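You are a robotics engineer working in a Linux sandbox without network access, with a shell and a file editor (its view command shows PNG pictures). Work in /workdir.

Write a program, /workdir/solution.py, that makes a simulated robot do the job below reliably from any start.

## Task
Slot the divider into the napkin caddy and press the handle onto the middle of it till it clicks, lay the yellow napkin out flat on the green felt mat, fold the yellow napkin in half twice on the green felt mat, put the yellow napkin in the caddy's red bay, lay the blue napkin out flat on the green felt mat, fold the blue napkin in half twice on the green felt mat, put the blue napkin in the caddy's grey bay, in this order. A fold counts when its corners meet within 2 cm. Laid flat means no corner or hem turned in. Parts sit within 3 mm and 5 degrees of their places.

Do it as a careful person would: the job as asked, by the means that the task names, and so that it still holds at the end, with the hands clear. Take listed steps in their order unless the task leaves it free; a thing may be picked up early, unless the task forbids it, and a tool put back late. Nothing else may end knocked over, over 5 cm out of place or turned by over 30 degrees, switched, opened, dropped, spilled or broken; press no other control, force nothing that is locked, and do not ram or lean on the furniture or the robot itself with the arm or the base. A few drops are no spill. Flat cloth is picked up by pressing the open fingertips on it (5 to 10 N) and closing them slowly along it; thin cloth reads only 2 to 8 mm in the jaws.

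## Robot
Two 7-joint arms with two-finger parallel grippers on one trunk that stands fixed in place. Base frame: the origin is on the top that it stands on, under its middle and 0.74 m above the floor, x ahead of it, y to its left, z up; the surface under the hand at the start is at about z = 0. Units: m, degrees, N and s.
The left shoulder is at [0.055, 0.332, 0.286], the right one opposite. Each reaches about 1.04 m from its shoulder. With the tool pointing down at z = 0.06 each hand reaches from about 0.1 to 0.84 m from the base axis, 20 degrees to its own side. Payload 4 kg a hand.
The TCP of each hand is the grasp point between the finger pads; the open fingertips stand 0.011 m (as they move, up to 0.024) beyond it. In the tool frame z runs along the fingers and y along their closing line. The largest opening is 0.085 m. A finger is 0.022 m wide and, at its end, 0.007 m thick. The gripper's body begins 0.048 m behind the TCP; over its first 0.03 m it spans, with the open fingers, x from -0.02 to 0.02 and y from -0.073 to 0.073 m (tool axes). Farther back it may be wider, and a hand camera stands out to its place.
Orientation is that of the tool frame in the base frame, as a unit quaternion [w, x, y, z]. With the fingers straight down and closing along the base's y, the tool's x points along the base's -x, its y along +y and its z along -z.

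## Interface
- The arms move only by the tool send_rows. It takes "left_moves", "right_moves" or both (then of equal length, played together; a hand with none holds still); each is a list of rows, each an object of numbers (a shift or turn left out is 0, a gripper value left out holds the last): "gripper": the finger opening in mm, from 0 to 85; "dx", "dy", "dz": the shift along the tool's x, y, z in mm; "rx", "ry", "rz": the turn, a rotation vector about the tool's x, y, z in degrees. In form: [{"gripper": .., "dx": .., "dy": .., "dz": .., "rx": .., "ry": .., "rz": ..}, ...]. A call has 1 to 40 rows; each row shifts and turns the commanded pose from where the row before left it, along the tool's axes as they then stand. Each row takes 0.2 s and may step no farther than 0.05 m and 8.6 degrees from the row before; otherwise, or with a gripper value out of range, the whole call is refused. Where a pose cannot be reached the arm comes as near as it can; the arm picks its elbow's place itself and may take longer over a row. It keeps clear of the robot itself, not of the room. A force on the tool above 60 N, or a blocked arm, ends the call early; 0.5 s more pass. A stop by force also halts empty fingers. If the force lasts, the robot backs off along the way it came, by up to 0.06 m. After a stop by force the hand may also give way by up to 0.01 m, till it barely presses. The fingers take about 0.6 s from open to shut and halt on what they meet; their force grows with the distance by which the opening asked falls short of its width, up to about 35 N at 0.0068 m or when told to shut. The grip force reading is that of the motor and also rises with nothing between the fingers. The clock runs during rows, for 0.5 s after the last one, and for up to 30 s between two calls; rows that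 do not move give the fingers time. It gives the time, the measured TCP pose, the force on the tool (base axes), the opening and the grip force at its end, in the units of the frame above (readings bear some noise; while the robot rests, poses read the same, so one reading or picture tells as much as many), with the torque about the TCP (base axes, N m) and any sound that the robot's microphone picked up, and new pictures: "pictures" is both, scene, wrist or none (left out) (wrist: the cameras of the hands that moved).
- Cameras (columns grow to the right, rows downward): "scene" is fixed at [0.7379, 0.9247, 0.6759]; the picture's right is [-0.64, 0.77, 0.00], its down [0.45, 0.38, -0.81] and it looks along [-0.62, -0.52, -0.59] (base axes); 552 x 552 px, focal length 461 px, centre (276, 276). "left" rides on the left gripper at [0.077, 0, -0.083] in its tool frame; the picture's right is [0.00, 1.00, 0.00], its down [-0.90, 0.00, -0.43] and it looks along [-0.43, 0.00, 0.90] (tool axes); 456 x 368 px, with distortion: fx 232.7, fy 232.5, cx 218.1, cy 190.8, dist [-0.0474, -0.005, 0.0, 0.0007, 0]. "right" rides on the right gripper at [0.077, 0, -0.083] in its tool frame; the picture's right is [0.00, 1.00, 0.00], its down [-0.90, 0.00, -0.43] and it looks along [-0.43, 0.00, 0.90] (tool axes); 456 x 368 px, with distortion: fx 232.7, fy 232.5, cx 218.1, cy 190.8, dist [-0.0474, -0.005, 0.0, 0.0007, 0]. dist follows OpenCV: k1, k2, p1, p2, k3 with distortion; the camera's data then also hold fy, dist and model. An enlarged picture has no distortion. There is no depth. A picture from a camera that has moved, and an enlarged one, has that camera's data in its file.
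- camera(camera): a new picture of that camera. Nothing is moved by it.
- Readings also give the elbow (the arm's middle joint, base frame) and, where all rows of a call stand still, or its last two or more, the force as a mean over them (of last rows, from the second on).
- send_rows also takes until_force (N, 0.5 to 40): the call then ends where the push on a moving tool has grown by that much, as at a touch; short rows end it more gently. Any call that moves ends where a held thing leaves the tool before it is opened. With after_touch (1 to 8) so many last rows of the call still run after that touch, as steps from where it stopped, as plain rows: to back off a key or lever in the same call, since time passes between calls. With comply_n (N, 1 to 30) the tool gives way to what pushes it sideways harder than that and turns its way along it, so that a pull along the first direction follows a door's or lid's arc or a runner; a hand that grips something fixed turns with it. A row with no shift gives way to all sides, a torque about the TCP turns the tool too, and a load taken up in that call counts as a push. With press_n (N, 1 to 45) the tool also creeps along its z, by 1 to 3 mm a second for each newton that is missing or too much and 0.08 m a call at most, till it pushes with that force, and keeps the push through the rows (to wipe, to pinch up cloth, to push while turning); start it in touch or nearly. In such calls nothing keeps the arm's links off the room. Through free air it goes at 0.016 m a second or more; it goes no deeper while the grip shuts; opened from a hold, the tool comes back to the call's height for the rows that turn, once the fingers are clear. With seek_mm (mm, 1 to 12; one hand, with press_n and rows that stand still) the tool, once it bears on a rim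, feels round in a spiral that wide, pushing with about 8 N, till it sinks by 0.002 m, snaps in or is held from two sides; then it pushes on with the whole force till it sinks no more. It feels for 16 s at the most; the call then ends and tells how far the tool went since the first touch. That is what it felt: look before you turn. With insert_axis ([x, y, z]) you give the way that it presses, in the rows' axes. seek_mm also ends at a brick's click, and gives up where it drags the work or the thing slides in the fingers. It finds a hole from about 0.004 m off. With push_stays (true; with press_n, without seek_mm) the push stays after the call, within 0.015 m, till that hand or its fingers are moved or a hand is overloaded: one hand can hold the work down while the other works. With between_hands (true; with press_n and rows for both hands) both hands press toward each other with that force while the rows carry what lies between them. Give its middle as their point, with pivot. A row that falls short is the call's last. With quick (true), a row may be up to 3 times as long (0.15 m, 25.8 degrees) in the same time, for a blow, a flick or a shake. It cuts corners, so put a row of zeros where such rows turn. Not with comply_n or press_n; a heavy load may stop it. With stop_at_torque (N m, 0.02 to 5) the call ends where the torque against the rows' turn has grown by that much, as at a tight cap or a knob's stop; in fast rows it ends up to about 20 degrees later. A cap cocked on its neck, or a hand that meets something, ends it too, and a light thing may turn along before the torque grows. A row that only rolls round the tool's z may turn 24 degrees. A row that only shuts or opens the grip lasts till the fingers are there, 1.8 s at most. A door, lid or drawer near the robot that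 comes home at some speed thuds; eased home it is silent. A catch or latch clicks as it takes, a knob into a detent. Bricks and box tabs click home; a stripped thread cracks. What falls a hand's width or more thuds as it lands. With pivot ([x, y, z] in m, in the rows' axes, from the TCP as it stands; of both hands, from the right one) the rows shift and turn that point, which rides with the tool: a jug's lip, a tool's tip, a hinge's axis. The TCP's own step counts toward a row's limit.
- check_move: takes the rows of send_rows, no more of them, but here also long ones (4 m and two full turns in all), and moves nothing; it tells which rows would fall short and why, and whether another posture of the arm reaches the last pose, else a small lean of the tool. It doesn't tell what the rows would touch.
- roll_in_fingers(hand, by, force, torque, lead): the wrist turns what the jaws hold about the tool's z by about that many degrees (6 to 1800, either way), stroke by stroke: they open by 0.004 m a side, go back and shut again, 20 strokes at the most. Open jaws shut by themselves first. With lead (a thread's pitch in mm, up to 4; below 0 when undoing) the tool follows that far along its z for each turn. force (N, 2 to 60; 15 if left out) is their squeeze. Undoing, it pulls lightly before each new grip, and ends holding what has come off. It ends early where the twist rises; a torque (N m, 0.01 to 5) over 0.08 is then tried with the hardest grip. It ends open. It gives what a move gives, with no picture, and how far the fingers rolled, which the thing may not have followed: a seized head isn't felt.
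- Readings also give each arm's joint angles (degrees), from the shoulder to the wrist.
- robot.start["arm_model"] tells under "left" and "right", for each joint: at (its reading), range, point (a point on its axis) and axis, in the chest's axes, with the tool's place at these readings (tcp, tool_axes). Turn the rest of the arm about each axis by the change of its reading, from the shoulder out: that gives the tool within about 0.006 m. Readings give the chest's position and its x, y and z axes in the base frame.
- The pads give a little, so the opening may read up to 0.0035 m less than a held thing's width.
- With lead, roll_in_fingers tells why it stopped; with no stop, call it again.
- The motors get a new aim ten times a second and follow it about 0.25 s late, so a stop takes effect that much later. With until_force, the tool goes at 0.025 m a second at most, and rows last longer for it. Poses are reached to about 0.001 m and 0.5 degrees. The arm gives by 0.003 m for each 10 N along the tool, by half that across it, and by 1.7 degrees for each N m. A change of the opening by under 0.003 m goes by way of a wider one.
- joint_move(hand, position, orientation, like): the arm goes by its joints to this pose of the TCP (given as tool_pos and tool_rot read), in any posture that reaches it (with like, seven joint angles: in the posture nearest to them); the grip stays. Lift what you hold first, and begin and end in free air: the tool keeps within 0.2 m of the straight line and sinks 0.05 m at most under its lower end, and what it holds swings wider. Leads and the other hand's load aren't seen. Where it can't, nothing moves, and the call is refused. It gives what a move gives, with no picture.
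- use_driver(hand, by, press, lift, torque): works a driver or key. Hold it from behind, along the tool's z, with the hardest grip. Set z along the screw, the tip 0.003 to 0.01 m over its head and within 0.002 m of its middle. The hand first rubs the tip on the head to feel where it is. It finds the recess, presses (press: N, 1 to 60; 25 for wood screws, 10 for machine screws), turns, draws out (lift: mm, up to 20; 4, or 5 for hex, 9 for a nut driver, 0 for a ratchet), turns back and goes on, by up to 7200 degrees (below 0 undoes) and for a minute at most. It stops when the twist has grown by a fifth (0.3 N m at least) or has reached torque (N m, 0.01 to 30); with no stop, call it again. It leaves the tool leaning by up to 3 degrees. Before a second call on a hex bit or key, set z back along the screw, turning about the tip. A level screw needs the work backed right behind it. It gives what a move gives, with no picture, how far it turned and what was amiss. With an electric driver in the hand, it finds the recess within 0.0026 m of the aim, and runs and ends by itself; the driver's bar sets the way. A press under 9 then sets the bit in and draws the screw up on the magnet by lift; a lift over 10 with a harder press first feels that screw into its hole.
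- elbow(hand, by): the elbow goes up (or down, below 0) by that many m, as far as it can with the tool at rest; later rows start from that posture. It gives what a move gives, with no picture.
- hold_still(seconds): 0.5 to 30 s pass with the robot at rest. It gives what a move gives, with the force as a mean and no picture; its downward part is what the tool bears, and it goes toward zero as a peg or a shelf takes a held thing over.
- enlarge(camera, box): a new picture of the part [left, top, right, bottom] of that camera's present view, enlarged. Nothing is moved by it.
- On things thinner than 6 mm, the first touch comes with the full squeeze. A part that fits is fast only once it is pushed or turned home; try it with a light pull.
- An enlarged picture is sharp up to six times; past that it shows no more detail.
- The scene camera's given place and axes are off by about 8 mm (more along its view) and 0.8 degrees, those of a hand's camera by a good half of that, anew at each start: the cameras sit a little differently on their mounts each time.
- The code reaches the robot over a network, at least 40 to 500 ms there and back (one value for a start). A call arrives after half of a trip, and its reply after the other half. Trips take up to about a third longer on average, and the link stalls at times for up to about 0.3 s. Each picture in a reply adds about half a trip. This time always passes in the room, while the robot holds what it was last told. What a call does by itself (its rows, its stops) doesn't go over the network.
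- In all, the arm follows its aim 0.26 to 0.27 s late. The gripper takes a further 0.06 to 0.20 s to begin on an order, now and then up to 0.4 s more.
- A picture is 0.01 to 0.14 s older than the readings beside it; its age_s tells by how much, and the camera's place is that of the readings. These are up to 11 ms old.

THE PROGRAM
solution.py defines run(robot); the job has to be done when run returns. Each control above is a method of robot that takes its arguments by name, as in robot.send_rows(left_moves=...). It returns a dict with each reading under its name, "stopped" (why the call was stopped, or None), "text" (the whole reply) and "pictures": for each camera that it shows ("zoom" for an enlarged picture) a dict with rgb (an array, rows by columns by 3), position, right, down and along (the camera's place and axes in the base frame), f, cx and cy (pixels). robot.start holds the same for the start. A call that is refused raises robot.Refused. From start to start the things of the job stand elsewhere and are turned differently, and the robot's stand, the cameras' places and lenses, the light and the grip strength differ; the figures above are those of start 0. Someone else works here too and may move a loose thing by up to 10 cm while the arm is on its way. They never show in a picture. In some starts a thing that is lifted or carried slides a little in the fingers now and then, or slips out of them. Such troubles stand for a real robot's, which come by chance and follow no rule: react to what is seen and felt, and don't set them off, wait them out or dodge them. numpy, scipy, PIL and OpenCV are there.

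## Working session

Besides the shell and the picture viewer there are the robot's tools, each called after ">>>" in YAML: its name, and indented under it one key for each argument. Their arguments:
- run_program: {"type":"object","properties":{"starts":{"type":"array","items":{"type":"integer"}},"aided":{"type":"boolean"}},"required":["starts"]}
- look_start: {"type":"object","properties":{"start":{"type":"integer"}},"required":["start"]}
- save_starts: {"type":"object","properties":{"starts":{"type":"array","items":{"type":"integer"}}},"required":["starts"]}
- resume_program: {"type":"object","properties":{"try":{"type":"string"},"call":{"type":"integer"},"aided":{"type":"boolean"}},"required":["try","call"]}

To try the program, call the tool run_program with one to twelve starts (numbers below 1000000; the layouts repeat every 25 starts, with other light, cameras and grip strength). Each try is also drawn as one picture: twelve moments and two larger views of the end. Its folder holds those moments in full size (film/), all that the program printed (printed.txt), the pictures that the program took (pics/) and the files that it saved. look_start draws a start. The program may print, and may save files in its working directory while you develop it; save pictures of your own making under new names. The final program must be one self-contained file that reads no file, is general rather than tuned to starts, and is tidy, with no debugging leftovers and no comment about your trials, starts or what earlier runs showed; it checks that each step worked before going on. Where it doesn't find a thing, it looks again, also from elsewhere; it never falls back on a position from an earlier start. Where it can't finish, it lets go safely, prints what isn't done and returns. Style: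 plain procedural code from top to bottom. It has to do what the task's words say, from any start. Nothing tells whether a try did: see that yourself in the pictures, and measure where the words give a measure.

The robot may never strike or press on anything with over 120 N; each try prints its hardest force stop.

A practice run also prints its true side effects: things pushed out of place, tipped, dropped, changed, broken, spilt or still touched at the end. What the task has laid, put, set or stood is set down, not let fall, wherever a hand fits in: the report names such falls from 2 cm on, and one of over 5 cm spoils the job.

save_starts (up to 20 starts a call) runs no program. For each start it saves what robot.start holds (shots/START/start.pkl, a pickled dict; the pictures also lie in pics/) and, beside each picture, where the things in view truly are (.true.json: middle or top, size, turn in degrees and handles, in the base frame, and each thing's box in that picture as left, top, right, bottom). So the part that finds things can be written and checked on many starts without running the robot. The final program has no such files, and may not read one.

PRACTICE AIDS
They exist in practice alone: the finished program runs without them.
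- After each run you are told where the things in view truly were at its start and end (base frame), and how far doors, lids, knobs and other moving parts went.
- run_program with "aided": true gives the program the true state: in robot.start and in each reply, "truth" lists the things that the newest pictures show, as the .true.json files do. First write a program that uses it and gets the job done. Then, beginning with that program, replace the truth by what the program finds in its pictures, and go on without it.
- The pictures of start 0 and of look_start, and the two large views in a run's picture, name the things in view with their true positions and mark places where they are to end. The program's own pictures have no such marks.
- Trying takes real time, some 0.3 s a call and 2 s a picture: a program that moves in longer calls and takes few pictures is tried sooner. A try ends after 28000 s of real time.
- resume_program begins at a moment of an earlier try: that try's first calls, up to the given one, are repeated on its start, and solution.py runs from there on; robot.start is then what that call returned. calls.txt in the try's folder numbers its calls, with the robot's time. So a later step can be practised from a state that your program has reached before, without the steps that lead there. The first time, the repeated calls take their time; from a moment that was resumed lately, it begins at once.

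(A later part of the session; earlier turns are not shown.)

```bash
cd /workdir; cat src/10_core.py; cat exp/r2.py exp/all.py exp/common.py; cat tools/b.sh tools/s.sh tools/build.py
```

```text
"""Assemble the napkin caddy, then spread, fold and stow the yellow and the blue napkin.

Lengths are in m and angles in degrees, in the robot's base frame. A hand's "stance" is
[x, y, z, yaw, lean_x, lean_y]: the place of its shut fingertips, the heading of its camera side,
and how far the fingers lean from straight down toward x and y. A "pose" is (TCP, rotation matrix).
"""
import cv2
import numpy as np
from scipy import ndimage
from scipy.optimize import least_squares
from scipy.spatial.distance import pdist
from scipy.spatial.transform import Rotation

HANDS = ("left", "right")
CAMERAS = ("left", "right", "scene")
OTHER = {"left": "right", "right": "left"}
UPPER_ARM, FOREARM, WRIST_TO_TCP, TCP_TO_TIP = 0.4208, 0.3143, 0.3095, 0.024
GIVE = np.array([0.00015, 0.00015, 0.0003])
CAMERA_AT = np.array([0.077, 0.0, -0.083])
CAMERA_AXES = np.array([[0, 1, 0], [-0.903, 0, -0.4296], [-0.4296, 0, 0.903]])
REST = {"left": np.array([0.2, 0.72, 0.22, 0, 0, 0]), "right": np.array([0.35, -0.1, 0.22, 60, 0, 0])}
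# Balls that cover a hand: x, y, z in the tool frame, and radius.
HAND_BALLS = np.array([
    [0, 0, 0.005, 0.022], [0, 0.02, -0.02, 0.026], [0, -0.02, -0.02, 0.026],
    [0, 0.042, -0.057, 0.028], [0, -0.042, -0.057, 0.028], [0, 0, -0.11, 0.046], [-0.032, 0, -0.09, 0.03],
    [0.079, 0, -0.089, 0.027], [0.06, 0.025, -0.14, 0.029], [0.06, -0.025, -0.14, 0.029],
    [0, 0, -0.16, 0.043], [0, 0, -0.21, 0.043], [0, 0, -0.26, 0.048], [0, 0, -0.31, 0.058]])
UP = np.array([0.0, 0.0, 1.0])
MAT_TOP = 0.003

# The robot, its last reply, the poses it was last told, and what has been measured so far.
STATE = {}


class Setback(Exception):
    """A step did not work out; the caller looks again or gives up."""


# ---------------------------------------------------------------- geometry

def unit(vector):
    return np.asarray(vector, float) / max(np.linalg.norm(vector), 1e-12)


def heading(vector):
    return float(np.degrees(np.arctan2(vector[1], vector[0])))


def toward(angle):
    return np.array([np.cos(np.radians(angle)), np.sin(np.radians(angle))])


def wrap(angle, period=360):
    return (angle + period / 2) % period - period / 2


def turn(axes, angles):
    return Rotation.from_euler(axes, angles, degrees=True).as_matrix()


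def joined(pose, inner):
    """The pose that is given as inner in the axes of pose."""
    return pose[0] + pose[1] @ inner[0], pose[1] @ inner[1]


def inverse(pose):
    return -pose[1].T @ pose[0], pose[1].T


def stance(xy, z, yaw, lean=(0, 0)):
    return np.array([xy[0], xy[1], z, yaw, lean[0], lean[1]], float)


def at_height(s, z):
    return np.r_[s[:2], z, s[3:]]


def pose_of(stances):
    s = np.asarray(stances, float)
    zero = np.zeros(s.shape[:-1])
    lean = Rotation.from_rotvec(np.stack([s[..., 5], -s[..., 4], zero], -1), degrees=True)
    yaw = Rotation.from_rotvec(np.stack([zero, zero, s[..., 3]], -1), degrees=True)
    rot = (lean * yaw).as_matrix() * [1, -1, -1]
    return s[..., :3] - TCP_TO_TIP * rot[..., 2], rot


def stance_of(pose):
    pos, rot = pose
    lean = unit(rot[:2, 2]) * np.degrees(np.arccos(np.clip(-rot[2, 2], -1, 1)))
    upright = Rotation.from_rotvec([-lean[1], lean[0], 0], degrees=True).as_matrix() @ rot
    return np.r_[pos + TCP_TO_TIP * rot[:, 2], heading(upright[:, 0]), lean]


def drawn_back(s, by):
    """A stance shifted back along the fingers."""
    return np.r_[s[:3] - by * pose_of(s)[1][:, 2], s[3:]]


# ---------------------------------------------------------------- model of the arms

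def solve_arm(hand, pos, rot):
    """Elbow-up joint angles (without the third joint), elbows and wrists for arrays of poses."""
    shoulder = STATE["shoulder"][hand]
    wrist = pos - WRIST_TO_TCP * rot[:, :, 2]
    w = wrist - shoulder
    azimuth = np.arctan2(w[:, 1], w[:, 0])
    bend = np.arccos(np.clip(((w ** 2).sum(1) - UPPER_ARM ** 2 - FOREARM ** 2) / (2 * UPPER_ARM * FOREARM), -1, 1))
    pitch = (np.arctan2(np.hypot(w[:, 0], w[:, 1]), w[:, 2])
             - np.arctan2(FOREARM * np.sin(bend), UPPER_ARM + FOREARM * np.cos(bend)))
    elbow = shoulder + UPPER_ARM * np.c_[np.sin(pitch) * np.cos(azimuth), np.sin(pitch) * np.sin(azimuth), np.cos(pitch)]
    m = Rotation.from_euler("ZY", np.c_[azimuth, pitch + bend]).inv().as_matrix() @ rot * [-1, -1, 1]
    joints = np.c_[azimuth, pitch, bend, np.arctan2(m[:, 1, 2], m[:, 0, 2]),
                   np.arccos(np.clip(m[:, 2, 2], -1, 1)), np.arctan2(m[:, 2, 1], -m[:, 2, 0])]
    return np.degrees(joints), elbow, wrist


def poses_of_joints(hand, joints):
    upper = turn("ZY", joints[:, :2])
    fore = turn("ZY", np.c_[joints[:, 0], joints[:, 1] + joints[:, 2]])
    rot = fore @ turn("ZYZ", joints[:, 3:]) * [-1, -1, 1]
    reach = UPPER_ARM * upper[:, :, 2] + FOREARM * fore[:, :, 2] + WRIST_TO_TCP * rot[:, :, 2]
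    return STATE["shoulder"][hand] + reach, rot


def joints_at(hand, pose):
    return solve_arm(hand, pose[0][None], pose[1][None])[0][0]


def distance_to(points, boxes):
    return np.min([np.ones(points.shape[:-1])] + [np.linalg.norm(np.maximum(np.abs((points - middle) @ axes) - half, 0), axis=-1)
                                                  for middle, axes, half in boxes], 0)


def clearance(points):
    """How far points are from the caddy and what stands in it."""
    return distance_to(points, STATE["obstacles"])


def arm_body(hand, pos, rot):
    """For arrays of poses: the balls that cover the arm (centres, radii), its ease, and its joint angles.

    Ease is the least margin to a joint's end, the robot's columns, the table and the caddy:
    below 0 a pose is out of the question, from 1 on it is comfortable.
    """
    pos, rot = np.reshape(pos, (-1, 3)), np.reshape(rot, (-1, 3, 3))
    q, elbow, wrist = solve_arm(hand, pos, rot)
    shoulder = STATE["shoulder"][hand]
    grip = pos[:, None] + np.einsum("nij,kj->nki", rot, HAND_BALLS[:, :3])
    links = [wrist + (elbow - wrist) * k for k in (0.2, 0.4, 0.6, 0.8, 1)]
    links += [elbow + (shoulder - elbow) * k for k in (0.2, 0.4, 0.6, 0.8)]
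    centres = np.concatenate([grip, np.stack(links, 1)], 1)
    radii = np.r_[HAND_BALLS[:, 3], 0.05, 0.05, 0.05, 0.058, 0.068, 0.058, 0.055, 0.055, 0.06]
    outer, size = centres[:, :-5], radii[:-5]
    posts = [(s[:2], low, high, r) for s in STATE["shoulder"].values() for low, high, r in ((0, 0.3, 0.047), (0.27, 0.3, 0.066))]
    posts += [((0, 0), 0, 0.09, 0.05), ((-0.01, 0), 0, 2, 0.035)]
    gap, wide = np.full(len(pos), 1.0), size + 0.008 * (np.arange(len(size)) < 5)
    for xy, low, high, radius in posts:
        beyond = outer[..., 2] - np.clip(outer[..., 2], low, high)
        gap = np.minimum(gap, (np.hypot(np.linalg.norm(outer[..., :2] - xy, axis=2), beyond) - wide - radius).min(1))
    over_table = np.linalg.norm(np.maximum(outer[..., ::2] - (STATE["front"], 0), 0), axis=-1)
    room = (np.minimum(over_table, clearance(outer)) - size)[:, 3:].min(1)
    ease = np.min([(q[:, 1] - 2) / 5, (143 - q[:, 2]) / 6, (q[:, 2] - 18) / 20, (135 - abs(q[:, 3])) / 40, (q[:, 4] - 5) / 14,
                   (113 - q[:, 4]) / 10, (168 - abs(q[:, 5])) / 25, (165 - abs(q[:, 0])) / 10,
                   (np.linalg.norm((wrist - shoulder)[:, :2], axis=1) - 0.14) / 0.06,
                   (gap - 0.014) / 0.016, (room - 0.002) / 0.01], 0)
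    return centres, radii, ease, q


def gap_between(body, other):
    return (np.linalg.norm(body[0][:, :, None] - other[0][:, None], axis=3) - body[1][:, None] - other[1]).min((1, 2))


def ease_of(tracks):
    """The least ease along tracks of poses that are played together; a hand without a track holds still."""
    bodies = {hand: arm_body(hand, *tracks.get(hand, STATE["aim"][hand])) for hand in HANDS}
    if any(np.abs(np.diff(bodies[hand][3], axis=0)).max(initial=0) > 90 for hand in tracks):
        return -1.0
    margins = [bodies[hand][2] for hand in tracks] + [(gap_between(*bodies.values()) - 0.008) / 0.025]
    # A track may begin in a tight spot as long as it gets no tighter.
    return min(m.min() if m[0] > 0.1 or len(m) == 1 else m.min() - m[0] + 0.1 for m in margins)


# ---------------------------------------------------------------- moving

def measured(hand):
    w, x, y, z = STATE["reply"][hand + "_tool_rot"]
    return np.array(STATE["reply"][hand + "_tool_pos"]), Rotation.from_quat([x, y, z, w]).as_matrix()


def opening(hand):
    return STATE["reply"][hand + "_grip_width"]


def force_on(hand):
    return np.array(STATE["reply"].get(hand + "_mean force", STATE["reply"][hand + "_contact_force"]))


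def present(hand, near_yaw=0.0):
    s = stance_of(STATE["aim"][hand])
    s[3] = near_yaw + wrap(s[3] - near_yaw)
    return s


def send(rows, **options):
    """Send rows ({hand: list}). After a stop or a press, the hands' aims are where they have got to."""
    STATE["reply"] = STATE["robot"].send_rows(**{hand + "_moves": rows[hand] for hand in rows}, **options)
    STATE["heard"] += str(STATE["reply"].get("heard", ""))
    STATE["grip"].update({hand: row["gripper"] for hand in rows for row in rows[hand] if "gripper" in row})
    if STATE["reply"]["stopped"] or "press_n" in options:
        for hand in rows:
            pos, rot = measured(hand)
            STATE["aim"][hand] = pos - rot @ (GIVE * (STATE["reply"][hand + "_contact_force"] @ rot)), rot
    return STATE["reply"]["stopped"]


def set_grip(hands, mm, wait=1):
    send({hand: [{"gripper": float(mm)}] + [{"dz": 0.0}] * wait for hand in hands})


def pause(hands, count=3):
    send({hand: [{"dz": 0.0}] * count for hand in hands})


def play(tracks, step=0.04, grip=None, settle=2, **options):
    """Follow finely sampled tracks of poses, easing in and out. Gives True if a touch ended the move.

    grip is an opening in mm, or a first and a last one.
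    """
    cost = np.max([np.maximum(np.linalg.norm(np.diff(pos, axis=0), axis=1) / step,
                              Rotation.from_matrix(rot[:-1].transpose(0, 2, 1) @ rot[1:]).magnitude() / np.radians(7.5))
                   for pos, rot in tracks.values()], 0)
    progress = np.r_[0, np.cumsum(cost + 1e-9)]
    ramp = [0.25, 0.6] if step > 0.006 else []
    speeds = np.array(ramp + [1.0] * int(max(1, np.ceil(progress[-1] - 2 * sum(ramp)))) + ramp[::-1])
    marks = np.interp(np.cumsum(speeds) / speeds.sum() * progress[-1], progress, np.arange(len(progress)))
    rows = {}
    for hand, (pos, rot) in tracks.items():
        p, r = STATE["aim"][hand]
        rows[hand] = []
        for mark in marks:
            i = min(int(mark), len(pos) - 2)
            p_next = pos[i] + (mark - i) * (pos[i + 1] - pos[i])
            r_next = rot[i] @ (Rotation.from_matrix(rot[i].T @ rot[i + 1]) ** (mark - i)).as_matrix()
            change = np.r_[r.T @ (p_next - p) * 1000, Rotation.from_matrix(r.T @ r_next).as_rotvec(degrees=True)]
            rows[hand].append(dict(zip(("dx", "dy", "dz", "rx", "ry", "rz"), change.tolist())))
            if grip is not None:
                rows[hand][-1]["gripper"] = round(float(np.interp(mark, (0, len(pos) - 1), np.resize(grip, 2))), 1)
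            p, r = p_next, r_next
        rows[hand] += [{"dz": 0.0}] * settle
    for first in range(0, len(marks) + settle, 40):
        stopped = send({hand: rows[hand][first:first + 40] for hand in rows}, **options)
        if stopped and "until_force" in options and "as much as was asked" in stopped:
            return True
        if stopped and "left the tool" in stopped and all(STATE["grip"][hand] > 0 for hand in tracks):
            # Cloth that only lay against the open fingers has come away from them.
            done = sum(np.linalg.norm(pos[:-1] - STATE["aim"][hand][0], axis=1) for hand, (pos, _) in tracks.items()).argmin()
            return play({hand: (pos[done:], rot[done:]) for hand, (pos, rot) in tracks.items()}, step, None, settle, **options)
        if stopped:
            raise Setback(stopped)
    for hand, (pos, rot) in tracks.items():
        if np.linalg.norm(measured(hand)[0] - pos[-1]) > (0.012 if settle else 0.025):
            STATE["aim"].update({moved: measured(moved) for moved in tracks})
            raise Setback(f"the {hand} hand fell short of its aim")
        p, r = measured(hand)
        trust = 0.3 if settle else 0.0
        STATE["aim"][hand] = pos[-1] + trust * (p - pos[-1]), rot[-1] @ (Rotation.from_matrix(rot[-1].T @ r) ** trust).as_matrix()
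    return False


def track_through(stances, samples=12):
    stances = np.array(stances)
    marks = np.linspace(0, len(stances) - 1, samples * (len(stances) - 1) + 1)
    return pose_of(np.stack([np.interp(marks, np.arange(len(stances)), column) for column in stances.T], 1))


def move(ways, **options):
    """Go in straight lines through stances ({hand: list}), both hands in step."""
    tracks = {hand: track_through([present(hand, way[0][3]), *way]) for hand, way in ways.items()}
    if ease_of(tracks) < -0.25:
        raise Setback("no clear way for the arms")
    return play(tracks, **options)


def shift(hands, offset, **options):
    return move({hand: [present(hand) + np.r_[offset, 0, 0, 0]] for hand in hands}, **options)


def travel(goals, **options):
    """Bring hands to stances through free air, by the joints, on a way that keeps the arms apart."""
    now = {hand: joints_at(hand, STATE["aim"][hand]) for hand in goals}
    end = {hand: joints_at(hand, pose_of(goals[hand])) for hand in goals}
    floor = {hand: min(present(hand)[2], goals[hand][2], 0.11) - 0.012 for hand in goals}
    routes = {}
    for hand in goals:
        a, b, rest = now[hand], end[hand], joints_at(hand, pose_of(REST[hand]))
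        a_high, b_high = (joints_at(hand, pose_of(at_height(s, max(s[2], 0.17)))) for s in (present(hand), goals[hand]))
        routes[hand] = []
        for way in ([a, b], [a, a_high, b_high, b], [a, rest, rest, b]):
            for timing in ((0, 1), (0, 0.55), (0.45, 1)):
                marks = np.interp(np.linspace(0, 1, 97), timing, (0, len(way) - 1))
                track = poses_of_joints(hand, np.stack([np.interp(marks, range(len(way)), j) for j in np.array(way).T], 1))
                tips = track[0] + TCP_TO_TIP * track[1][:, :, 2]
                if tips[:, 2].min() > floor[hand] and clearance(tips).min() > min(0.025, *(0.7 * clearance(tips[[0, -1]]))):
                    routes[hand].append(track)
    best, best_ease = None, 0.0
    for choice in sorted(np.ndindex(*[len(r) for r in routes.values()]), key=sum):
        tracks = {hand: routes[hand][i] for hand, i in zip(routes, choice)}
        ease = min(ease_of(tracks), 0.6)
        if ease > best_ease + (0.1 if best else 0):
            best, best_ease = tracks, ease
        if best_ease >= 0.5:
            break
    if best is None:
        raise Setback("no clear way for the arms")
    play(best, **options)
    for hand in goals:
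        if np.linalg.norm(STATE["reply"][hand + "_elbow"] - solve_arm(hand, *best[hand])[1][-1]) > 0.11:
            STATE["reply"] = STATE["robot"].elbow(hand=hand, by=0.15)


def easiest(hand, stances, costs, other=None):
    """The stance that is cheapest and comfortable, with the other hand where it is or at the given stance."""
    body = arm_body(hand, *pose_of(stances))
    other_pose = STATE["aim"][OTHER[hand]] if other is None else pose_of(other)
    ease = np.minimum(body[2], (gap_between(body, arm_body(OTHER[hand], *other_pose)) - 0.008) / 0.025)
    way = np.abs(body[3] - joints_at(hand, STATE["aim"][hand])).max(1)
    total = np.where(ease > 0.1, np.array(costs) + 2 * np.maximum(1 - ease, 0) + way / 300, np.inf)
    if not np.isfinite(total.min()):
        raise Setback(f"out of the {hand} hand's reach")
    return np.array(stances[int(total.argmin())])


def variants(wanted, slack):
    """Stances near a wanted one, with their departures from it and what these cost.

    slack tells how many degrees matter little: of twist, of lean about the closing line, and of lean along it.
    """
    steps = [np.linspace(-2, 2, count) if amount else [0] for amount, count in zip(slack, (5, 11, 7))]
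    units = np.array(np.meshgrid(*steps)).reshape(3, -1).T
    away = units * slack
    yaw = wanted[3] + away[:, 0]
    lean = wanted[4:] + away[:, 1:2] * toward(yaw).T + away[:, 2:] * toward(yaw + 90).T
    stances = np.c_[np.tile(wanted[:3], (len(away), 1)), yaw, lean]
    if wanted[2] <= MAT_TOP:
        # On the table it is the fingertips' lower edge, not their middle, that has to be at the place.
        across = pose_of(stances)[1][:, :, 0]
        stances[:, :3] += 0.009 * np.clip(across[:, 2:] / 0.17, -1, 1) * across
    return stances, away, (units ** 2).sum(1)


def cheapest_chain(stages, extra):
    """One variant from each stage, so that their costs and the changes between them add up to the least."""
    total, pointers = stages[0]["cost"] + extra[0], []
    for stage, more in zip(stages[1:], extra[1:]):
        through = total[:, None] + stage["change"]
        pointers.append(through.argmin(0))
        total = through.min(0) + stage["cost"] + more
    chain = [int(total.argmin())]
    for pointer in pointers[::-1]:
        chain.insert(0, int(pointer[chain[0]]))
    return chain, total.min()


def fit_ways(wanted, slacks, flips=(0, 180)):
    """Twist and lean the wanted stances ({hand: list}) till the arms can pass through them in step.

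    A flip turns a hand about its fingers for the whole way; a hand without stances is at rest.
    Gives the cost and the ways, or (inf, None).
    """
    def strain(ease):
        return 3 * np.clip(1 - ease, 0, 1) ** 2 + 30 * np.maximum(0.2 - ease, 0)

    def stages_of(hand, flip):
        stages = []
        for s, slack in zip(wanted[hand], slacks):
            stances, away, cost = variants(s + [0, 0, 0, flip, 0, 0], slack)
            centres, radii, ease, joints = arm_body(hand, *pose_of(stances))
            for body in resting:
                ease = np.minimum(ease, (gap_between((centres, radii), body) - 0.008) / 0.025)
            keep = ease >= min(0, ease.max())
            stage = {"stances": stances[keep], "away": away[keep], "joints": joints[keep], "body": (centres[keep], radii),
                     "cost": (cost + strain(ease))[keep]}
            if stages:
                stage["change"] = (((stages[-1]["away"][:, None] - stage["away"]) / 25) ** 2).sum(2) + (
                    np.abs(stages[-1]["joints"][:, None] - stage["joints"]).max(2) / 70) ** 4
            stages.append(stage)
        return stages

    resting = [arm_body(hand, *pose_of(REST[hand])) for hand in HANDS if hand not in wanted]
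    options = {hand: [stages_of(hand, flip) for flip in flips] for hand in wanted}
    best = np.inf, None
    for choice in np.ndindex(*[len(flips)] * len(wanted)):
        stages = {hand: options[hand][i] for hand, i in zip(wanted, choice)}
        chains = {hand: cheapest_chain(stages[hand], [0] * len(slacks)) for hand in wanted}
        if sum(cost for _, cost in chains.values()) > best[0]:
            continue
        for hand, weight in zip(HANDS * 3, (0.03, 0.1, 0.3, 1, 1, 1)) if len(wanted) == 2 else ():
            others = [(stage["body"][0][i:i + 1], stage["body"][1]) for stage, i in zip(stages[OTHER[hand]], chains[OTHER[hand]][0])]
            chains[hand] = cheapest_chain(stages[hand], [weight * strain((gap_between(stage["body"], other) - 0.008) / 0.025)
                                                         for stage, other in zip(stages[hand], others)])
        ways = {hand: [stage["stances"][i] for stage, i in zip(stages[hand], chains[hand][0])] for hand in wanted}
        cost = sum(cost for _, cost in chains.values())
        bodies = [arm_body(hand, *track_through(way, 6)) for hand, way in ways.items()]
        if cost < best[0] and min(body[2].min() for body in bodies) > -0.1 and gap_between(*bodies, *resting).min() > 0.008:
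            best = cost, ways
    return best


def run(robot):
    robot=DevRobot(robot);DEV['until']=470;begin(robot)
    try:
        succeeds(survey);t=DEV['truth']['caddy handle'];c=t['centre'];g=bay_of('blue')[0]
        try:
            w=fit_ways({'left':[stance(c,z,t['yaw']) for z in (0.12,0.01,0.12)]+[stance(g,z,t['yaw']) for z in (0.12,0.052,0.13)]},[(0,10,0)]*6)[1]
            travel({'left':w['left'][0]},grip=45,settle=0);move(stages(w,1,2),step=0.025);set_grip(['left'],0);move(stages(w,2,5));let_go(stages(w,5),45)
        except Exception: dev_error();clear_hands()
        STATE['fitted']=2;note_caddy(STATE['caddy'])
        for colour in NAPKINS: fold_and_stow(colour);DEV['until']-=150*(STATE['reply']['t']>300)
    except Exception: dev_error()
def run(robot):
    robot=DevRobot(robot);DEV['cap']=3300
    try: job(robot)
    except Exception: dev_error()
def top(tag,near=None,side=True):
    colour=DEV['colour']
    nap=look_at_napkin(colour,STATE['mat'][0][:2] if near is None else near);dev_napkin(tag,nap,colour,tips=[])
    if side: dev_snap('side',np.r_[nap['middle'],0.0],0.05+0.3*np.ptp(nap['outline'],axis=0).max())
    c=np.array(dev_truth(colour+' napkin',tag)['own_corners']);dev_log('PAIRS',sorted(int(1000*np.linalg.norm(c[i]-c[j])) for i in range(4) for j in range(i)),*rectangle_of(nap,0));dev_mark(tag)
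    return nap
def which():
    snapshot('scene');DEV['colour']=min(NAPKINS,key=lambda c:np.linalg.norm(DEV['truth'].get(c+' napkin',{'centre':[9,9,9]})['centre']-STATE['mat'][0]))
def dump_yellow():
    snapshot('scene');c=DEV['truth']['yellow napkin']['centre'];to=1.2*bay_of('yellow')[0]-0.2*bay_of('blue')[0]
    ways=fit_ways({'left':[stance(c,z,0) for z in (0.003,0.1,0.32)]+[stance((0.36,0.5),0.34,0),stance(to,0.34,0),stance(to,0.14,0)]},[(40,20,0)]+[(40,20,20)]*5)[1]
    pinch(ways,70);move(stages(ways,1));set_grip(['left'],85)
cd /workdir; (echo "import glob; VAR=max(int(f.split('/')[-1][:3]) for f in glob.glob('/workdir/runs/*') if glob.glob(f+'/film.png'))-$(ls runs | tail -n 1 | cut -c1-3 | sed 's/^0*//')"; cat exp/common.py exp/$1.py) > /tmp/main.py; python3 tools/build.py dev /tmp/main.py; rm -f view/a.png; date +%T
python3 /workdir/tools/sum.py $1 | sed 's/|[0-9]*:/|/g; s/!TimeoutError.*//; s/{W [^}]*}//g; s/{ov [^}]*}//g; s/{end [^}]*}//g; s/{depth [^}]*}//g; s/ ov [^}]*}/}/g'
import sys,glob,re
# build.py dev [main file] | final
parts=sorted(glob.glob('/workdir/src/[1-8]*.py'))
s=''.join(open(p).read() for p in parts)
if sys.argv[1]=='final':
    s=''.join(l for l in s.splitlines(True) if not l.rstrip().endswith('# DEV')).rstrip()+'\n'
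else:
    s+=open('/workdir/src/90_dev.py').read()
    open('/workdir/tools/sol.py','w').write(s)
    if len(sys.argv)>2: s+=open(sys.argv[2]).read()
compile(s,'s','exec')
if sys.argv[1]!='lib': open('/workdir/solution.py','w').write(s)
```

```bash
cd /workdir; cat src/50_cloth.py; sed -n 1,70p src/30_survey.py; grep -n "^def " src/20_vision.py; sed -n 1,75p src/20_vision.py; cat tools/f5.py
```

```text
# ---------------------------------------------------------------- seeing a napkin

CELL = 0.001
SIDE = 0.275
# The pale stripes: their pitch, how far they are off the napkin's middle, and the mean distance of the first from the hem.
STRIPE_PITCH, STRIPES_OFF, FIRST_STRIPE = 0.05, 0.0028, 0.038
CORNERS = np.array([[1, 1], [-1, 1], [-1, -1], [1, -1]])
NAPKINS = ("yellow", "blue")


def beyond_mat(points):
    """How far points lie beyond the mat's edge; below 0 they are on it."""
    middle, axes = STATE["mat"]
    return (np.abs((np.asarray(points)[..., :2] - middle[:2]) @ axes[:2, :2]) - MAT_HALF[:2]).max(-1)


def hull_mask(view, points, grid):
    """Which cells of a level grid lie behind the convex body round these points, as seen by a camera."""
    return sample(dict(view, free=outline_mask(view, points)), grid)[1]


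def napkin_in(view, colour, middle, half=0.3, z=MAT_TOP + 0.002, within=None):
    """The napkin as seen from above: picture, mask and outline (anticlockwise, a point each mm), or None.

    It is sought between the points given as within, or else outside the caddy.
    """
    grid = level_grid(middle, half, z, CELL)
    rgb, seen = sample(view, grid)
    caddy = np.concatenate([corners_of(box[:2], box[2] + 0.003) for box in STATE["obstacles"]])
    seen &= ~hull_mask(view, caddy, grid) if within is None else hull_mask(view, within, grid)
    smooth = cv2.GaussianBlur(rgb, (0, 0), 0.8)
    dyed = opened(coloured(smooth, colour) & seen, 1)
    body = largest(opened(closed(dyed, 5), 3))
    if body.sum() < 2500:
        return None
    near = cv2.dilate(body.astype(np.uint8), disc(8)) > 0
    mask = closed(dyed & near, 5)
    felt = opened(coloured(smooth, "felt") & seen, 2)
    if felt.sum() > 500:
        on_mat = beyond_mat(grid) < -0.004
        light = on_mat & near & seen & (smooth[..., 0] > 1.7 * np.median(smooth[felt][:, 0])) & closed(mask, 12)
        mask = (mask & ~on_mat) | closed((dyed & near) | light, 2)
    mask = ndimage.binary_fill_holes(largest(opened(mask, 1)))
    contour = max(cv2.findContours(mask.astype(np.uint8), cv2.RETR_EXTERNAL, cv2.CHAIN_APPROX_NONE)[0], key=len)[::-1, 0]
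    line = ndimage.gaussian_filter1d(grid[contour[:, 1], contour[:, 0], :2], 1.2, axis=0, mode="wrap")
    length = np.r_[0, np.cumsum(np.linalg.norm(np.diff(line, axis=0), axis=1))]
    outline = np.stack([np.interp(np.arange(0, length[-1], CELL), length, c) for c in line.T], 1)
    tint = np.subtract(*chroma(smooth))
    hidden = cv2.erode(seen.astype(np.uint8), disc(3), borderValue=0) == 0
    others = opened(coloured(smooth, NAPKINS[colour == "yellow"]) | coloured(smooth, "teal"), 3) & seen
    return {"rgb": rgb, "mask": mask, "origin": grid[0, 0, :2], "outline": outline, "middle": grid[mask][:, :2].mean(0),
            "area": mask.sum() * CELL ** 2, "hidden": hidden, "whole": (mask & hidden).sum() < 12, "eye": view["pos"],
            "paleness": 1 - tint / np.median(tint[mask]), "others": grid[others][::20, :2]}


def cell_of(napkin, xy):
    return np.clip(np.round((np.asarray(xy) - napkin["origin"]) / CELL).astype(int), 0, len(napkin["mask"]) - 1)


def value_at(napkin, name, xy):
    cell = cell_of(napkin, xy)
    return napkin[name][cell[..., 1], cell[..., 0]]


def inward_at(napkin, point):
    """The way from a point of the outline into the cloth."""
    cloth = napkin["origin"] + 2 * CELL * np.argwhere(napkin["mask"][::2, ::2])[:, ::-1]
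    return unit(cloth[np.linalg.norm(cloth - point, axis=1) < 0.04].mean(0) - point)


def tips_of(napkin):
    """The outline's convex points, each with its chance of being one of the napkin's own corners.

    The stripes keep farther from a corner than from any other point of the hem.
    """
    line = napkin["outline"]

    def bend(span):
        ahead, behind = np.roll(line, -span, 0) - line, line - np.roll(line, span, 0)
        return wrap(np.degrees(np.arctan2(ahead[:, 1], ahead[:, 0]) - np.arctan2(behind[:, 1], behind[:, 0])))

    inner = cv2.erode(napkin["mask"].astype(np.uint8), disc(4)) > 0
    stripes = napkin["origin"] + CELL * np.argwhere(inner & (napkin["paleness"] > 0.3))[:, ::-1]
    sharp = bend(6) + bend(16)
    tips = []
    for i in np.flatnonzero((sharp == ndimage.maximum_filter1d(sharp, 21, mode="wrap")) & (sharp > 55)):
        sides = [unit(line[(i + 24 * way) % len(line)] - line[(i + 4 * way) % len(line)]) for way in (1, -1)]
        angle = np.degrees(np.arccos(np.clip(sides[0] @ sides[1], -1, 1)))
        plain = np.linalg.norm(stripes - line[i], axis=1).min(initial=0.04)
        chance = np.interp(plain, (0.018, 0.027), (0.15, 0.65)) * np.interp(sharp[i], (70, 140), (0.15, 1))
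        inward = inward_at(napkin, line[i])
        # Fingers that stand half on the mat's edge get a poor hold.
        grasps = [line[i] + (np.interp(angle, (50, 80), (0.031, 0.025)) + more) * inward for more in (0, 0.006, 0.012, 0.018)]
        grasp = min(grasps, key=lambda point: -0.002 < beyond_mat(point) < 0.016)
        if not value_at(napkin, "hidden", line[i]):
            tips.append({"at": line[i], "index": i, "inward": inward, "angle": angle, "score": chance, "grasp": grasp})
    return tips


def look_at_napkin(colour, near=None):
    """Look down on the napkin with the hand that is better placed; search for it if it is not near the given point."""
    middle, yaw, looks = STATE["mat"][0][:2], 0, 0
    for lookout in middle + np.array([[0, -0.2], [0, -0.2], [0.05, 0], [0.05, -0.4], [-0.15, -0.3], [0.05, 0.1], [0.05, 0]]):
        if near is None:
            travel(REST, grip=85)
            napkin = napkin_in(snapshot("scene"), colour, middle - (0.1, 0.15), 0.38)
            near = lookout if napkin is None else napkin["middle"]
        hand = "left" if near[1] > 0.27 else "right"
        napkin = napkin_in(look_down(hand, near, 0.46 if hand == "left" else 0.38, yaw), colour, near)
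        if napkin is None:
            near = None
            continue
        low, high, looks = napkin["outline"].min(0) - 0.02, napkin["outline"].max(0) + 0.02, looks + 1
        if napkin["whole"] or looks > 1:
            box = [[x, y, 0] for x in (low[0], high[0]) for y in (low[1], high[1])]
            return napkin_in(close_up(hand, box), colour, (low + high) / 2) or napkin
        near, yaw = (low + high) / 2, 90 * (high - low)[::-1].argmax() * (-1 if hand == "left" else 1)
    raise Setback(f"the {colour} napkin is not in sight")


# ---------------------------------------------------------------- finding the mat and the caddy's parts

# Half sizes. The caddy's x points to its red bay; the divider's and the handle's z point up when they are in place.
MAT_HALF = np.array([0.183, 0.173, MAT_TOP / 2])
CADDY_HALF = np.array([0.185, 0.095, 0.02])
DIVIDER_HALF = np.array([0.107, 0.0035, 0.035])
HANDLE_HALF = np.array([0.045, 0.011, 0.011])
BAY_HALF, BAY_MIDDLE, FLOOR, RIM = 0.0875, 0.0905, 0.006, 0.04
LYING = (0.02, 0.02, 0, 0, 0, 10)
MAT_LOOKOUTS = [(0.27, 0.4), (0.3, 0.2), (0.25, 0.6)]


def felt_ends(inner, outer):
    return coloured(inner, "felt") & coloured(outer, "table") & (outer.sum(-1) > 1.5 * inner.sum(-1))


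def wood_ends(inner, outer):
    return coloured(inner, "wood") & (coloured(outer, "table") | coloured(outer, "felt") | coloured(outer, "red"))


def mat_edges(eye):
    return box_outline(MAT_HALF, eye, felt_ends)


def divider_edges(eye):
    return box_outline(DIVIDER_HALF, eye, wood_ends)


def caddy_edges(eye):
    """The caddy's outline, and the lines where its walls hide or meet the bays' floors."""
    edges, inside = box_outline(CADDY_HALF, eye, wood_ends), CADDY_HALF - 0.007
    for outward in np.array([[1, 0, 0], [-1, 0, 0], [0, 1, 0], [0, -1, 0]]):
        middle, along = outward * inside, np.cross(UP, outward) * (inside - 0.012)
        middle[2] = (RIM if (eye - middle) @ outward > 0 else FLOOR) - CADDY_HALF[2]
        edges.append((middle - along, middle + along, -outward, wood_ends))
    return edges


def rough_mat(view):
    a, b, _ = MAT_HALF
    pose, score = find_shape(view, [("felt", MAT_TOP, [(0, 0, a + 0.03, b + 0.03, -1), (0, 0, a, b, 1)])], (0.2, 0.35), 0.35, 90, 0.005)
    return (pose[0] + MAT_HALF * UP, turn("z", wrap(heading(pose[1][:, 0]), 90))) if score > 0.4 else None


def rough_caddy(view):
    a, b, _ = CADDY_HALF
    rim = [(0, 0, a + 0.04, b + 0.04, -0.4), (0, 0, a + 0.02, b + 0.02, 0), (0, 0, a, b, 1), (0, 0, a - 0.009, b - 0.009, 0)]
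    floor = [(0, 0, a + 0.03, b + 0.03, -0.3), (BAY_MIDDLE, 0, BAY_HALF, BAY_HALF, 0.3)]
    pose, score = find_shape(view, [("wood", RIM, rim), ("red", FLOOR, floor)], STATE["mat"][0], 0.45, cell=0.004)
    dev_log("rough caddy", pose[0], heading(pose[1][:, 0]), score)  # DEV
    return (pose[0] + CADDY_HALF * UP, pose[1]) if score > 0.4 else None


def table_front(views):
    """The x of the table's front edge: where, ahead of the mat, its top gives way to the yellower floor."""
    middle, found = STATE["mat"][0], []
    xs = middle[0] + np.arange(0.19, 0.32, 0.001)
    for view in (view for view in views if view["camera"] in HANDS):
        rgb, seen = sample(view, np.stack(np.broadcast_arrays(xs, middle[1] + np.linspace(-0.15, 0.1, 80)[:, None], 0.0), -1))
        rows = seen[:, :60].all(1) & coloured(rgb[:, :10].mean(1), "table")
        if rows.sum() > 20:
            blueness = np.median(rgb[rows], 0) @ (0, -0.7, 1)
            fall = blueness[:-6] - blueness[6:]
            if fall.max() > 3:
                found.append(xs[fall.argmax()] + 0.0025)
    if len(found) < 2:
        raise Setback("the table's edge is not in sight")
    return np.median(found)


11:def balanced(rgb, camera):
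15:def view_of(picture, camera):
38:def mounted(view, error):
44:def project(view, points):
54:def rays(view, pixels):
60:def on_level(view, pixels, z):
65:def sample(view, points):
72:def outline_mask(view, points):
77:def level_grid(middle, half, z, cell):
82:def chroma(rgb):
87:def coloured(rgb, name):
92:def disc(radius):
96:def opened(mask, radius):
100:def closed(mask, radius):
104:def largest(mask):
109:def snapshot(camera):
115:def close_up(camera, points):
132:def square_round(middle, half, z):
136:def viewpoint(hand, target, height, yaw=None, other=None):
151:def find_shape(view, layers, near, half, period=360, cell=0.003):
177:def find_edge(view, start, end, outward, is_edge, reach):
204:def box_outline(half, eye, is_edge):
215:def fit_things(views, things, reaches, calibrate=False):
# ---------------------------------------------------------------- seeing

# Colours as ranges of log(red / green) and log(blue / green).
COLOURS = {
    "yellow": ((0.05, 0.45), (-2.5, -0.68)), "blue": ((-0.75, -0.1), (0.1, 0.7)),
    "felt": ((-0.45, -0.11), (-0.36, -0.06)), "table": ((-0.07, 0.18), (-0.3, -0.02)), "teal": ((-2, -0.55), (-0.25, 0.08)),
    "red": ((0.58, 1.3), (-0.4, 0.1)), "wood": ((0.18, 0.6), (-1.2, -0.38)), "brown": ((0.15, 0.53), (-0.42, -0.1))}
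FELT = np.array([46.0, 59.0, 47.5])


def balanced(rgb, camera):
    return np.clip(np.round(rgb * STATE["gain"][camera]), 0, 255).astype(np.uint8)


def view_of(picture, camera):
    """A picture with its camera's data; for a hand's camera also the pixels that the fingers leave free."""
    view = {"camera": camera, "rgb": balanced(picture["rgb"], camera), "given_pos": np.array(picture["position"]),
            "given_axes": np.array([picture["right"], picture["down"], picture["along"]]),
            "f": np.array([picture["f"], picture.get("fy", picture["f"])]),
            "centre": np.array([picture["cx"], picture["cy"]]) - 0.5, "dist": np.array(picture.get("dist", [0.0] * 5))}
    view["pos"], view["axes"] = mounted(view, STATE["mount"][camera])
    view["free"] = np.ones(view["rgb"].shape[:2], np.uint8)
    if camera in HANDS:
        rot = view["given_axes"].T @ CAMERA_AXES
        view["tool"] = view["given_pos"] - rot @ CAMERA_AT, rot
        jaw = opening(camera) / 2
        end = TCP_TO_TIP + 0.002 - 0.013 * (jaw / 0.0425) ** 2
        boxes = [(0.013, (jaw - 0.002, jaw + 0.016), (-0.03, end)), (0.021, (jaw - 0.002, jaw + 0.036), (-0.04, end - 0.036)),
                 (0.021, (0, 0.075), (-0.07, -0.045))]
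        for side in (1, -1):
            for half, ys, zs in boxes:
                box = np.array([[x, side * y, z] for x in (-half, half) for y in ys for z in zs])
                outline = project(dict(view, dist=np.zeros(5)), view["tool"][0] + box @ rot.T)
                cv2.fillConvexPoly(view["free"], cv2.convexHull(outline.round().astype(np.int32)), 0)
    return view


def mounted(view, error):
    """A camera's place and axes, corrected by its mounting error (shift and turn in its own axes)."""
    axes = view["given_axes"]
    return view["given_pos"] + error[:3] @ axes, Rotation.from_rotvec(error[3:]).as_matrix() @ axes


def project(view, points):
    local = (np.asarray(points) - view["pos"]) @ view["axes"].T
    xy = np.clip(local[..., :2] / np.maximum(local[..., 2:], 1e-3), -1.8, 1.8)
    k1, k2, p1, p2, _ = view["dist"]
    x, y, r2 = xy[..., 0], xy[..., 1], np.minimum((xy ** 2).sum(-1), 3)
    radial = 1 + k1 * r2 + k2 * r2 ** 2
    bent = np.stack([x * radial + 2 * p1 * x * y + p2 * (r2 + 2 * x * x), y * radial + p1 * (r2 + 2 * y * y) + 2 * p2 * x * y], -1)
    return bent * view["f"] + view["centre"]


def rays(view, pixels):
    xy = ((np.reshape(pixels, (-1, 1, 2)) - view["centre"]) / view["f"]).astype(float)
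    xy = cv2.undistortPoints(xy, np.eye(3), view["dist"])[:, 0]
    return np.c_[xy, np.ones(len(xy))] @ view["axes"]


def on_level(view, pixels, z):
    d = rays(view, pixels)
    return view["pos"] + d * ((z - view["pos"][2]) / d[:, 2])[:, None]


def sample(view, points):
    """The colours at a two-dimensional array of points in the room, and which of them are in sight."""
    pixels = project(view, points).astype(np.float32)
    rgb = cv2.remap(view["rgb"].astype(np.float32), pixels, None, cv2.INTER_LINEAR, borderMode=cv2.BORDER_REPLICATE)
    return rgb, cv2.remap(view["free"], pixels, None, cv2.INTER_NEAREST) > 0


def outline_mask(view, points):
    """The pixels that the convex body round these points covers."""
    return cv2.fillConvexPoly(np.zeros_like(view["free"]), cv2.convexHull(project(view, points).round().astype(np.int32)), 1)

import sys,pickle,re,glob; sys.path.insert(0,'/workdir/tools')
from mock import *
DEV['offline']=1
def nap_at(r,n,name,c):
    STATE.update(pickle.load(open(r+'/state_%03d.pkl'%n,'rb')))
    v=pickle.load(open(glob.glob(r+'/v/%03d_*'%n)[0],'rb'));return napkin_in(v,name.split()[0],c.mean(0)[:2]/1000)
def cycles(runs):
  for run in runs:
   for r in sorted(glob.glob('/workdir/runs/%s*'%run)):
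    flats=[int(f.split('/')[-1].split('_')[0]) for f in glob.glob(r+'/d/*_flat.png')];cur=None
    for l in open(r+'/log.txt'):
        m=re.match(r'\[(\d+) \d+s\] TRUTH  (\w+ napkin) (\[\[.*?\]\])',l)
        if m:
            c=np.array(eval(m.group(3)))*1000;n=int(m.group(1))
            if n in flats:
                if cur: yield cur
                k=np.argsort(-c[:,1]);L,R=(sorted(p,key=lambda k:c[k,0]) for p in (k[:2],k[2:]));o=[L[0],L[1],R[1],R[0]]
                cur={'r':r,'id':r.split('start')[-1]+m.group(2)[0],'name':m.group(2),'cls':'eo'[o[0]%2],'flat':(n,c[o])}
        m=re.search(r'NOTE (F1|F2|PU|BAY|H|L)\b',l)
        if m and cur: cur.setdefault(m.group(1),(n,c[o]))
    if cur: yield cur
def skew_of(nap):
    sq,gap,_=square_round_napkin(nap);a=wrap(heading(sq[1]-sq[0]),90);P=(nap['outline']-sq.mean(0))@turn('z',a)[:2,:2]*1000
    fit=lambda ax,s:np.polyfit(*(lambda q:(q[:,1-ax]/137,q[:,ax]-s*137.5))(P[(s*P[:,ax]>120)&(abs(P[:,1-ax])<115)]),1)[0]
    return sum(fit(a,s) for a in (0,1) for s in (1,-1))/2
if __name__=='__main__':
  rows=[]
  for c in cycles(sys.argv[1:]):
    if 'F1' not in c: continue
    s=skew_of(nap_at(c['r'],c['flat'][0],c['name'],c['flat'][1]));f=c['F1'][1]
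    t='%s %s s%4.1f z%2d %2d %2d %2d|F1 L %3d,%3d R %3d,%3d'%(c['id'],c['cls'],s,*c['flat'][1][:,2],*(f[0]-f[1])[:2],*(f[3]-f[2])[:2])
    for k in ('F2','BAY'):
        if k in c:
            d=c[k][1];mx=max(np.linalg.norm(a-b) for a in d for b in d);d=d-d[2]*[1,1,0]
            if k=='BAY': d=np.c_[d[:,1],-d[:,0],d[:,2]]
            t+='|%s %2d '%(k,mx)+' '.join('%3d,%3d,%2d'%tuple(p) for p in d[[0,1,3]])
    rows.append((s,t))
  for _,t in sorted(rows): print(t)
```

```bash
cd /workdir; python3 tools/build.py lib; timeout 60 python3 tools/f5.py 095 | cut -c1-190
```

```text
1221b e s-4.0 z 4  4  4  4|F1 L   6,  8 R  10,  6
1214y e s-3.5 z 4  4  4  4|F1 L   7,  5 R   9,  1
1221b e s-2.7 z 4  6  4  4|F1 L   2,  4 R  10,  0
1219y e s-1.8 z 4  3  5  4|F1 L   1, 11 R  10,  6
1219y e s-1.7 z 4  4  4  4|F1 L   5, 13 R  12, 13
1210y e s-1.7 z11 12  3 13|F1 L  17,  8 R  10, -4
1216y e s-1.5 z 4  9  4  4|F1 L   2,  6 R   5,  0|F2  8  -6, -1, 9  -3, -7, 5  -5,  1, 4|BAY  7  -6, -1,12  -1, -6, 9  -5,  0, 7
1221b e s-1.3 z 4  4  4 16|F1 L   3, 10 R   7,  3|F2 14  -3,  5, 8  -1, -7,12  -7,  3, 4|BAY 11  -6,  7,14  -2, -1,16  -6,  3, 7
1221y e s-1.3 z10  8  4  4|F1 L  17, -2 R   9,  1|F2 14  -1, -1,12  -2, -3, 5 -12,  3, 4|BAY 20  -3, -1,17  -3, -2, 8 -19,  8, 7
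1208y o s-0.8 z 4  9  4  4|F1 L  -7, 13 R  -6,  0
1212y o s-0.6 z 8  8 14  5|F1 L   8,  1 R   3, -6|F2 37 -10, -8,33  -2,  0, 8  -4,-31, 4|BAY 33  -7, -9,34  -2,  1,10  -4,-28, 7
1210y o s-0.3 z 4  4  4  5|F1 L  -6,  8 R  -6,  2|F2  9  -3,  4, 8   4, -2, 9   1,  5, 4|BAY  9  -6,  5,13   0,  2,14  -1,  3, 7
1200y o s-0.2 z19  4 13  4|F1 L  -1, -1 R -14, 15|F2 32  -7,  6,31   7,  8,22  10, 13, 4|BAY 26  -7,  6,30   6, 10,23   5, 10, 7
1219y o s-0.1 z 4  4  3  4|F1 L  -7, 11 R   2, -1
1201b o s-0.1 z 4  5  4  6|F1 L  -1, 14 R  -7,  6|F2 16   2,  8, 9  11, -5, 6   4,  5, 4
1210b e s 0.1 z14  4  4  9|F1 L   6,  1 R   6,  8
1205y o s 0.5 z 4  5  2  8|F1 L -11,  1 R  -9,-11
1209y o s 0.6 z 4  6  3  4|F1 L  -4, 11 R  -7, -1|F2 16  -3,  3, 7   9, -8, 4   6,  0, 4|BAY 12  -4,  2,10   6, -5, 9   1,  1, 7
1202y o s 0.7 z 4  4 15 10|F1 L  -8, 10 R  -8, -2|F2 13  -6,  6, 7   3, -2,12   3,  3, 4|BAY 15 -10,  6, 9   2, -2,14  -5,  3, 7
1201y o s 1.0 z 4 18  4  4|F1 L   4, 16 R   0,  3|F2 18  -5,  6, 4   5, -9, 5   1,  1, 4|BAY 18   1,  5,25   9, -6,20   1, -1, 7
1205y o s 1.4 z15  8  3 11|F1 L  -4, 15 R  -7, -2|F2 26  -7,  5,19   9,-10, 5   6,  2, 4|BAY 26 -13,  6,28   4, -6,21   1, -2, 7
1205y o s 1.5 z10  4  3  8|F1 L   2,  2 R  -3, -2|F2 16  -7,  4,18  -1,  3,10  -4,  5, 4
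1209b o s 2.6 z 4  7  3  9|F1 L  -7, 14 R  -8, -2|F2 19  -1,  3, 8  13,-10, 8   4,  1, 4
1212y o s 2.8 z 4  3  4  4|F1 L  -4, 13 R  -8,  0|F2 15  -5,  7, 9   4, -5,13   4,  4, 4|BAY 181 -14, 16,11  -1,  7,13 -152,-93,29
1208y o s 3.3 z 4  4  4 10|F1 L  -5, 13 R  -7,  2|F2 35 -11, -1, 7   8,-10, 5   5,-32, 4
1202y o s 3.8 z 4 11 15  4|F1 L  -7, 16 R  -9,  0|F2 17  -5, -4, 6  10,-10, 4   2,  5, 4
1208y o s 4.1 z 4  4  4  4|F1 L  -5, 22 R  -9,  1|F2 21  -1,  4, 5  10,-13,12   5,  3, 4|BAY 18  -4,  3, 9   6,-12,14   2,  4, 7
1219y o s 4.4 z 4  6  3  4|F1 L -13, 14 R -11,  0
```

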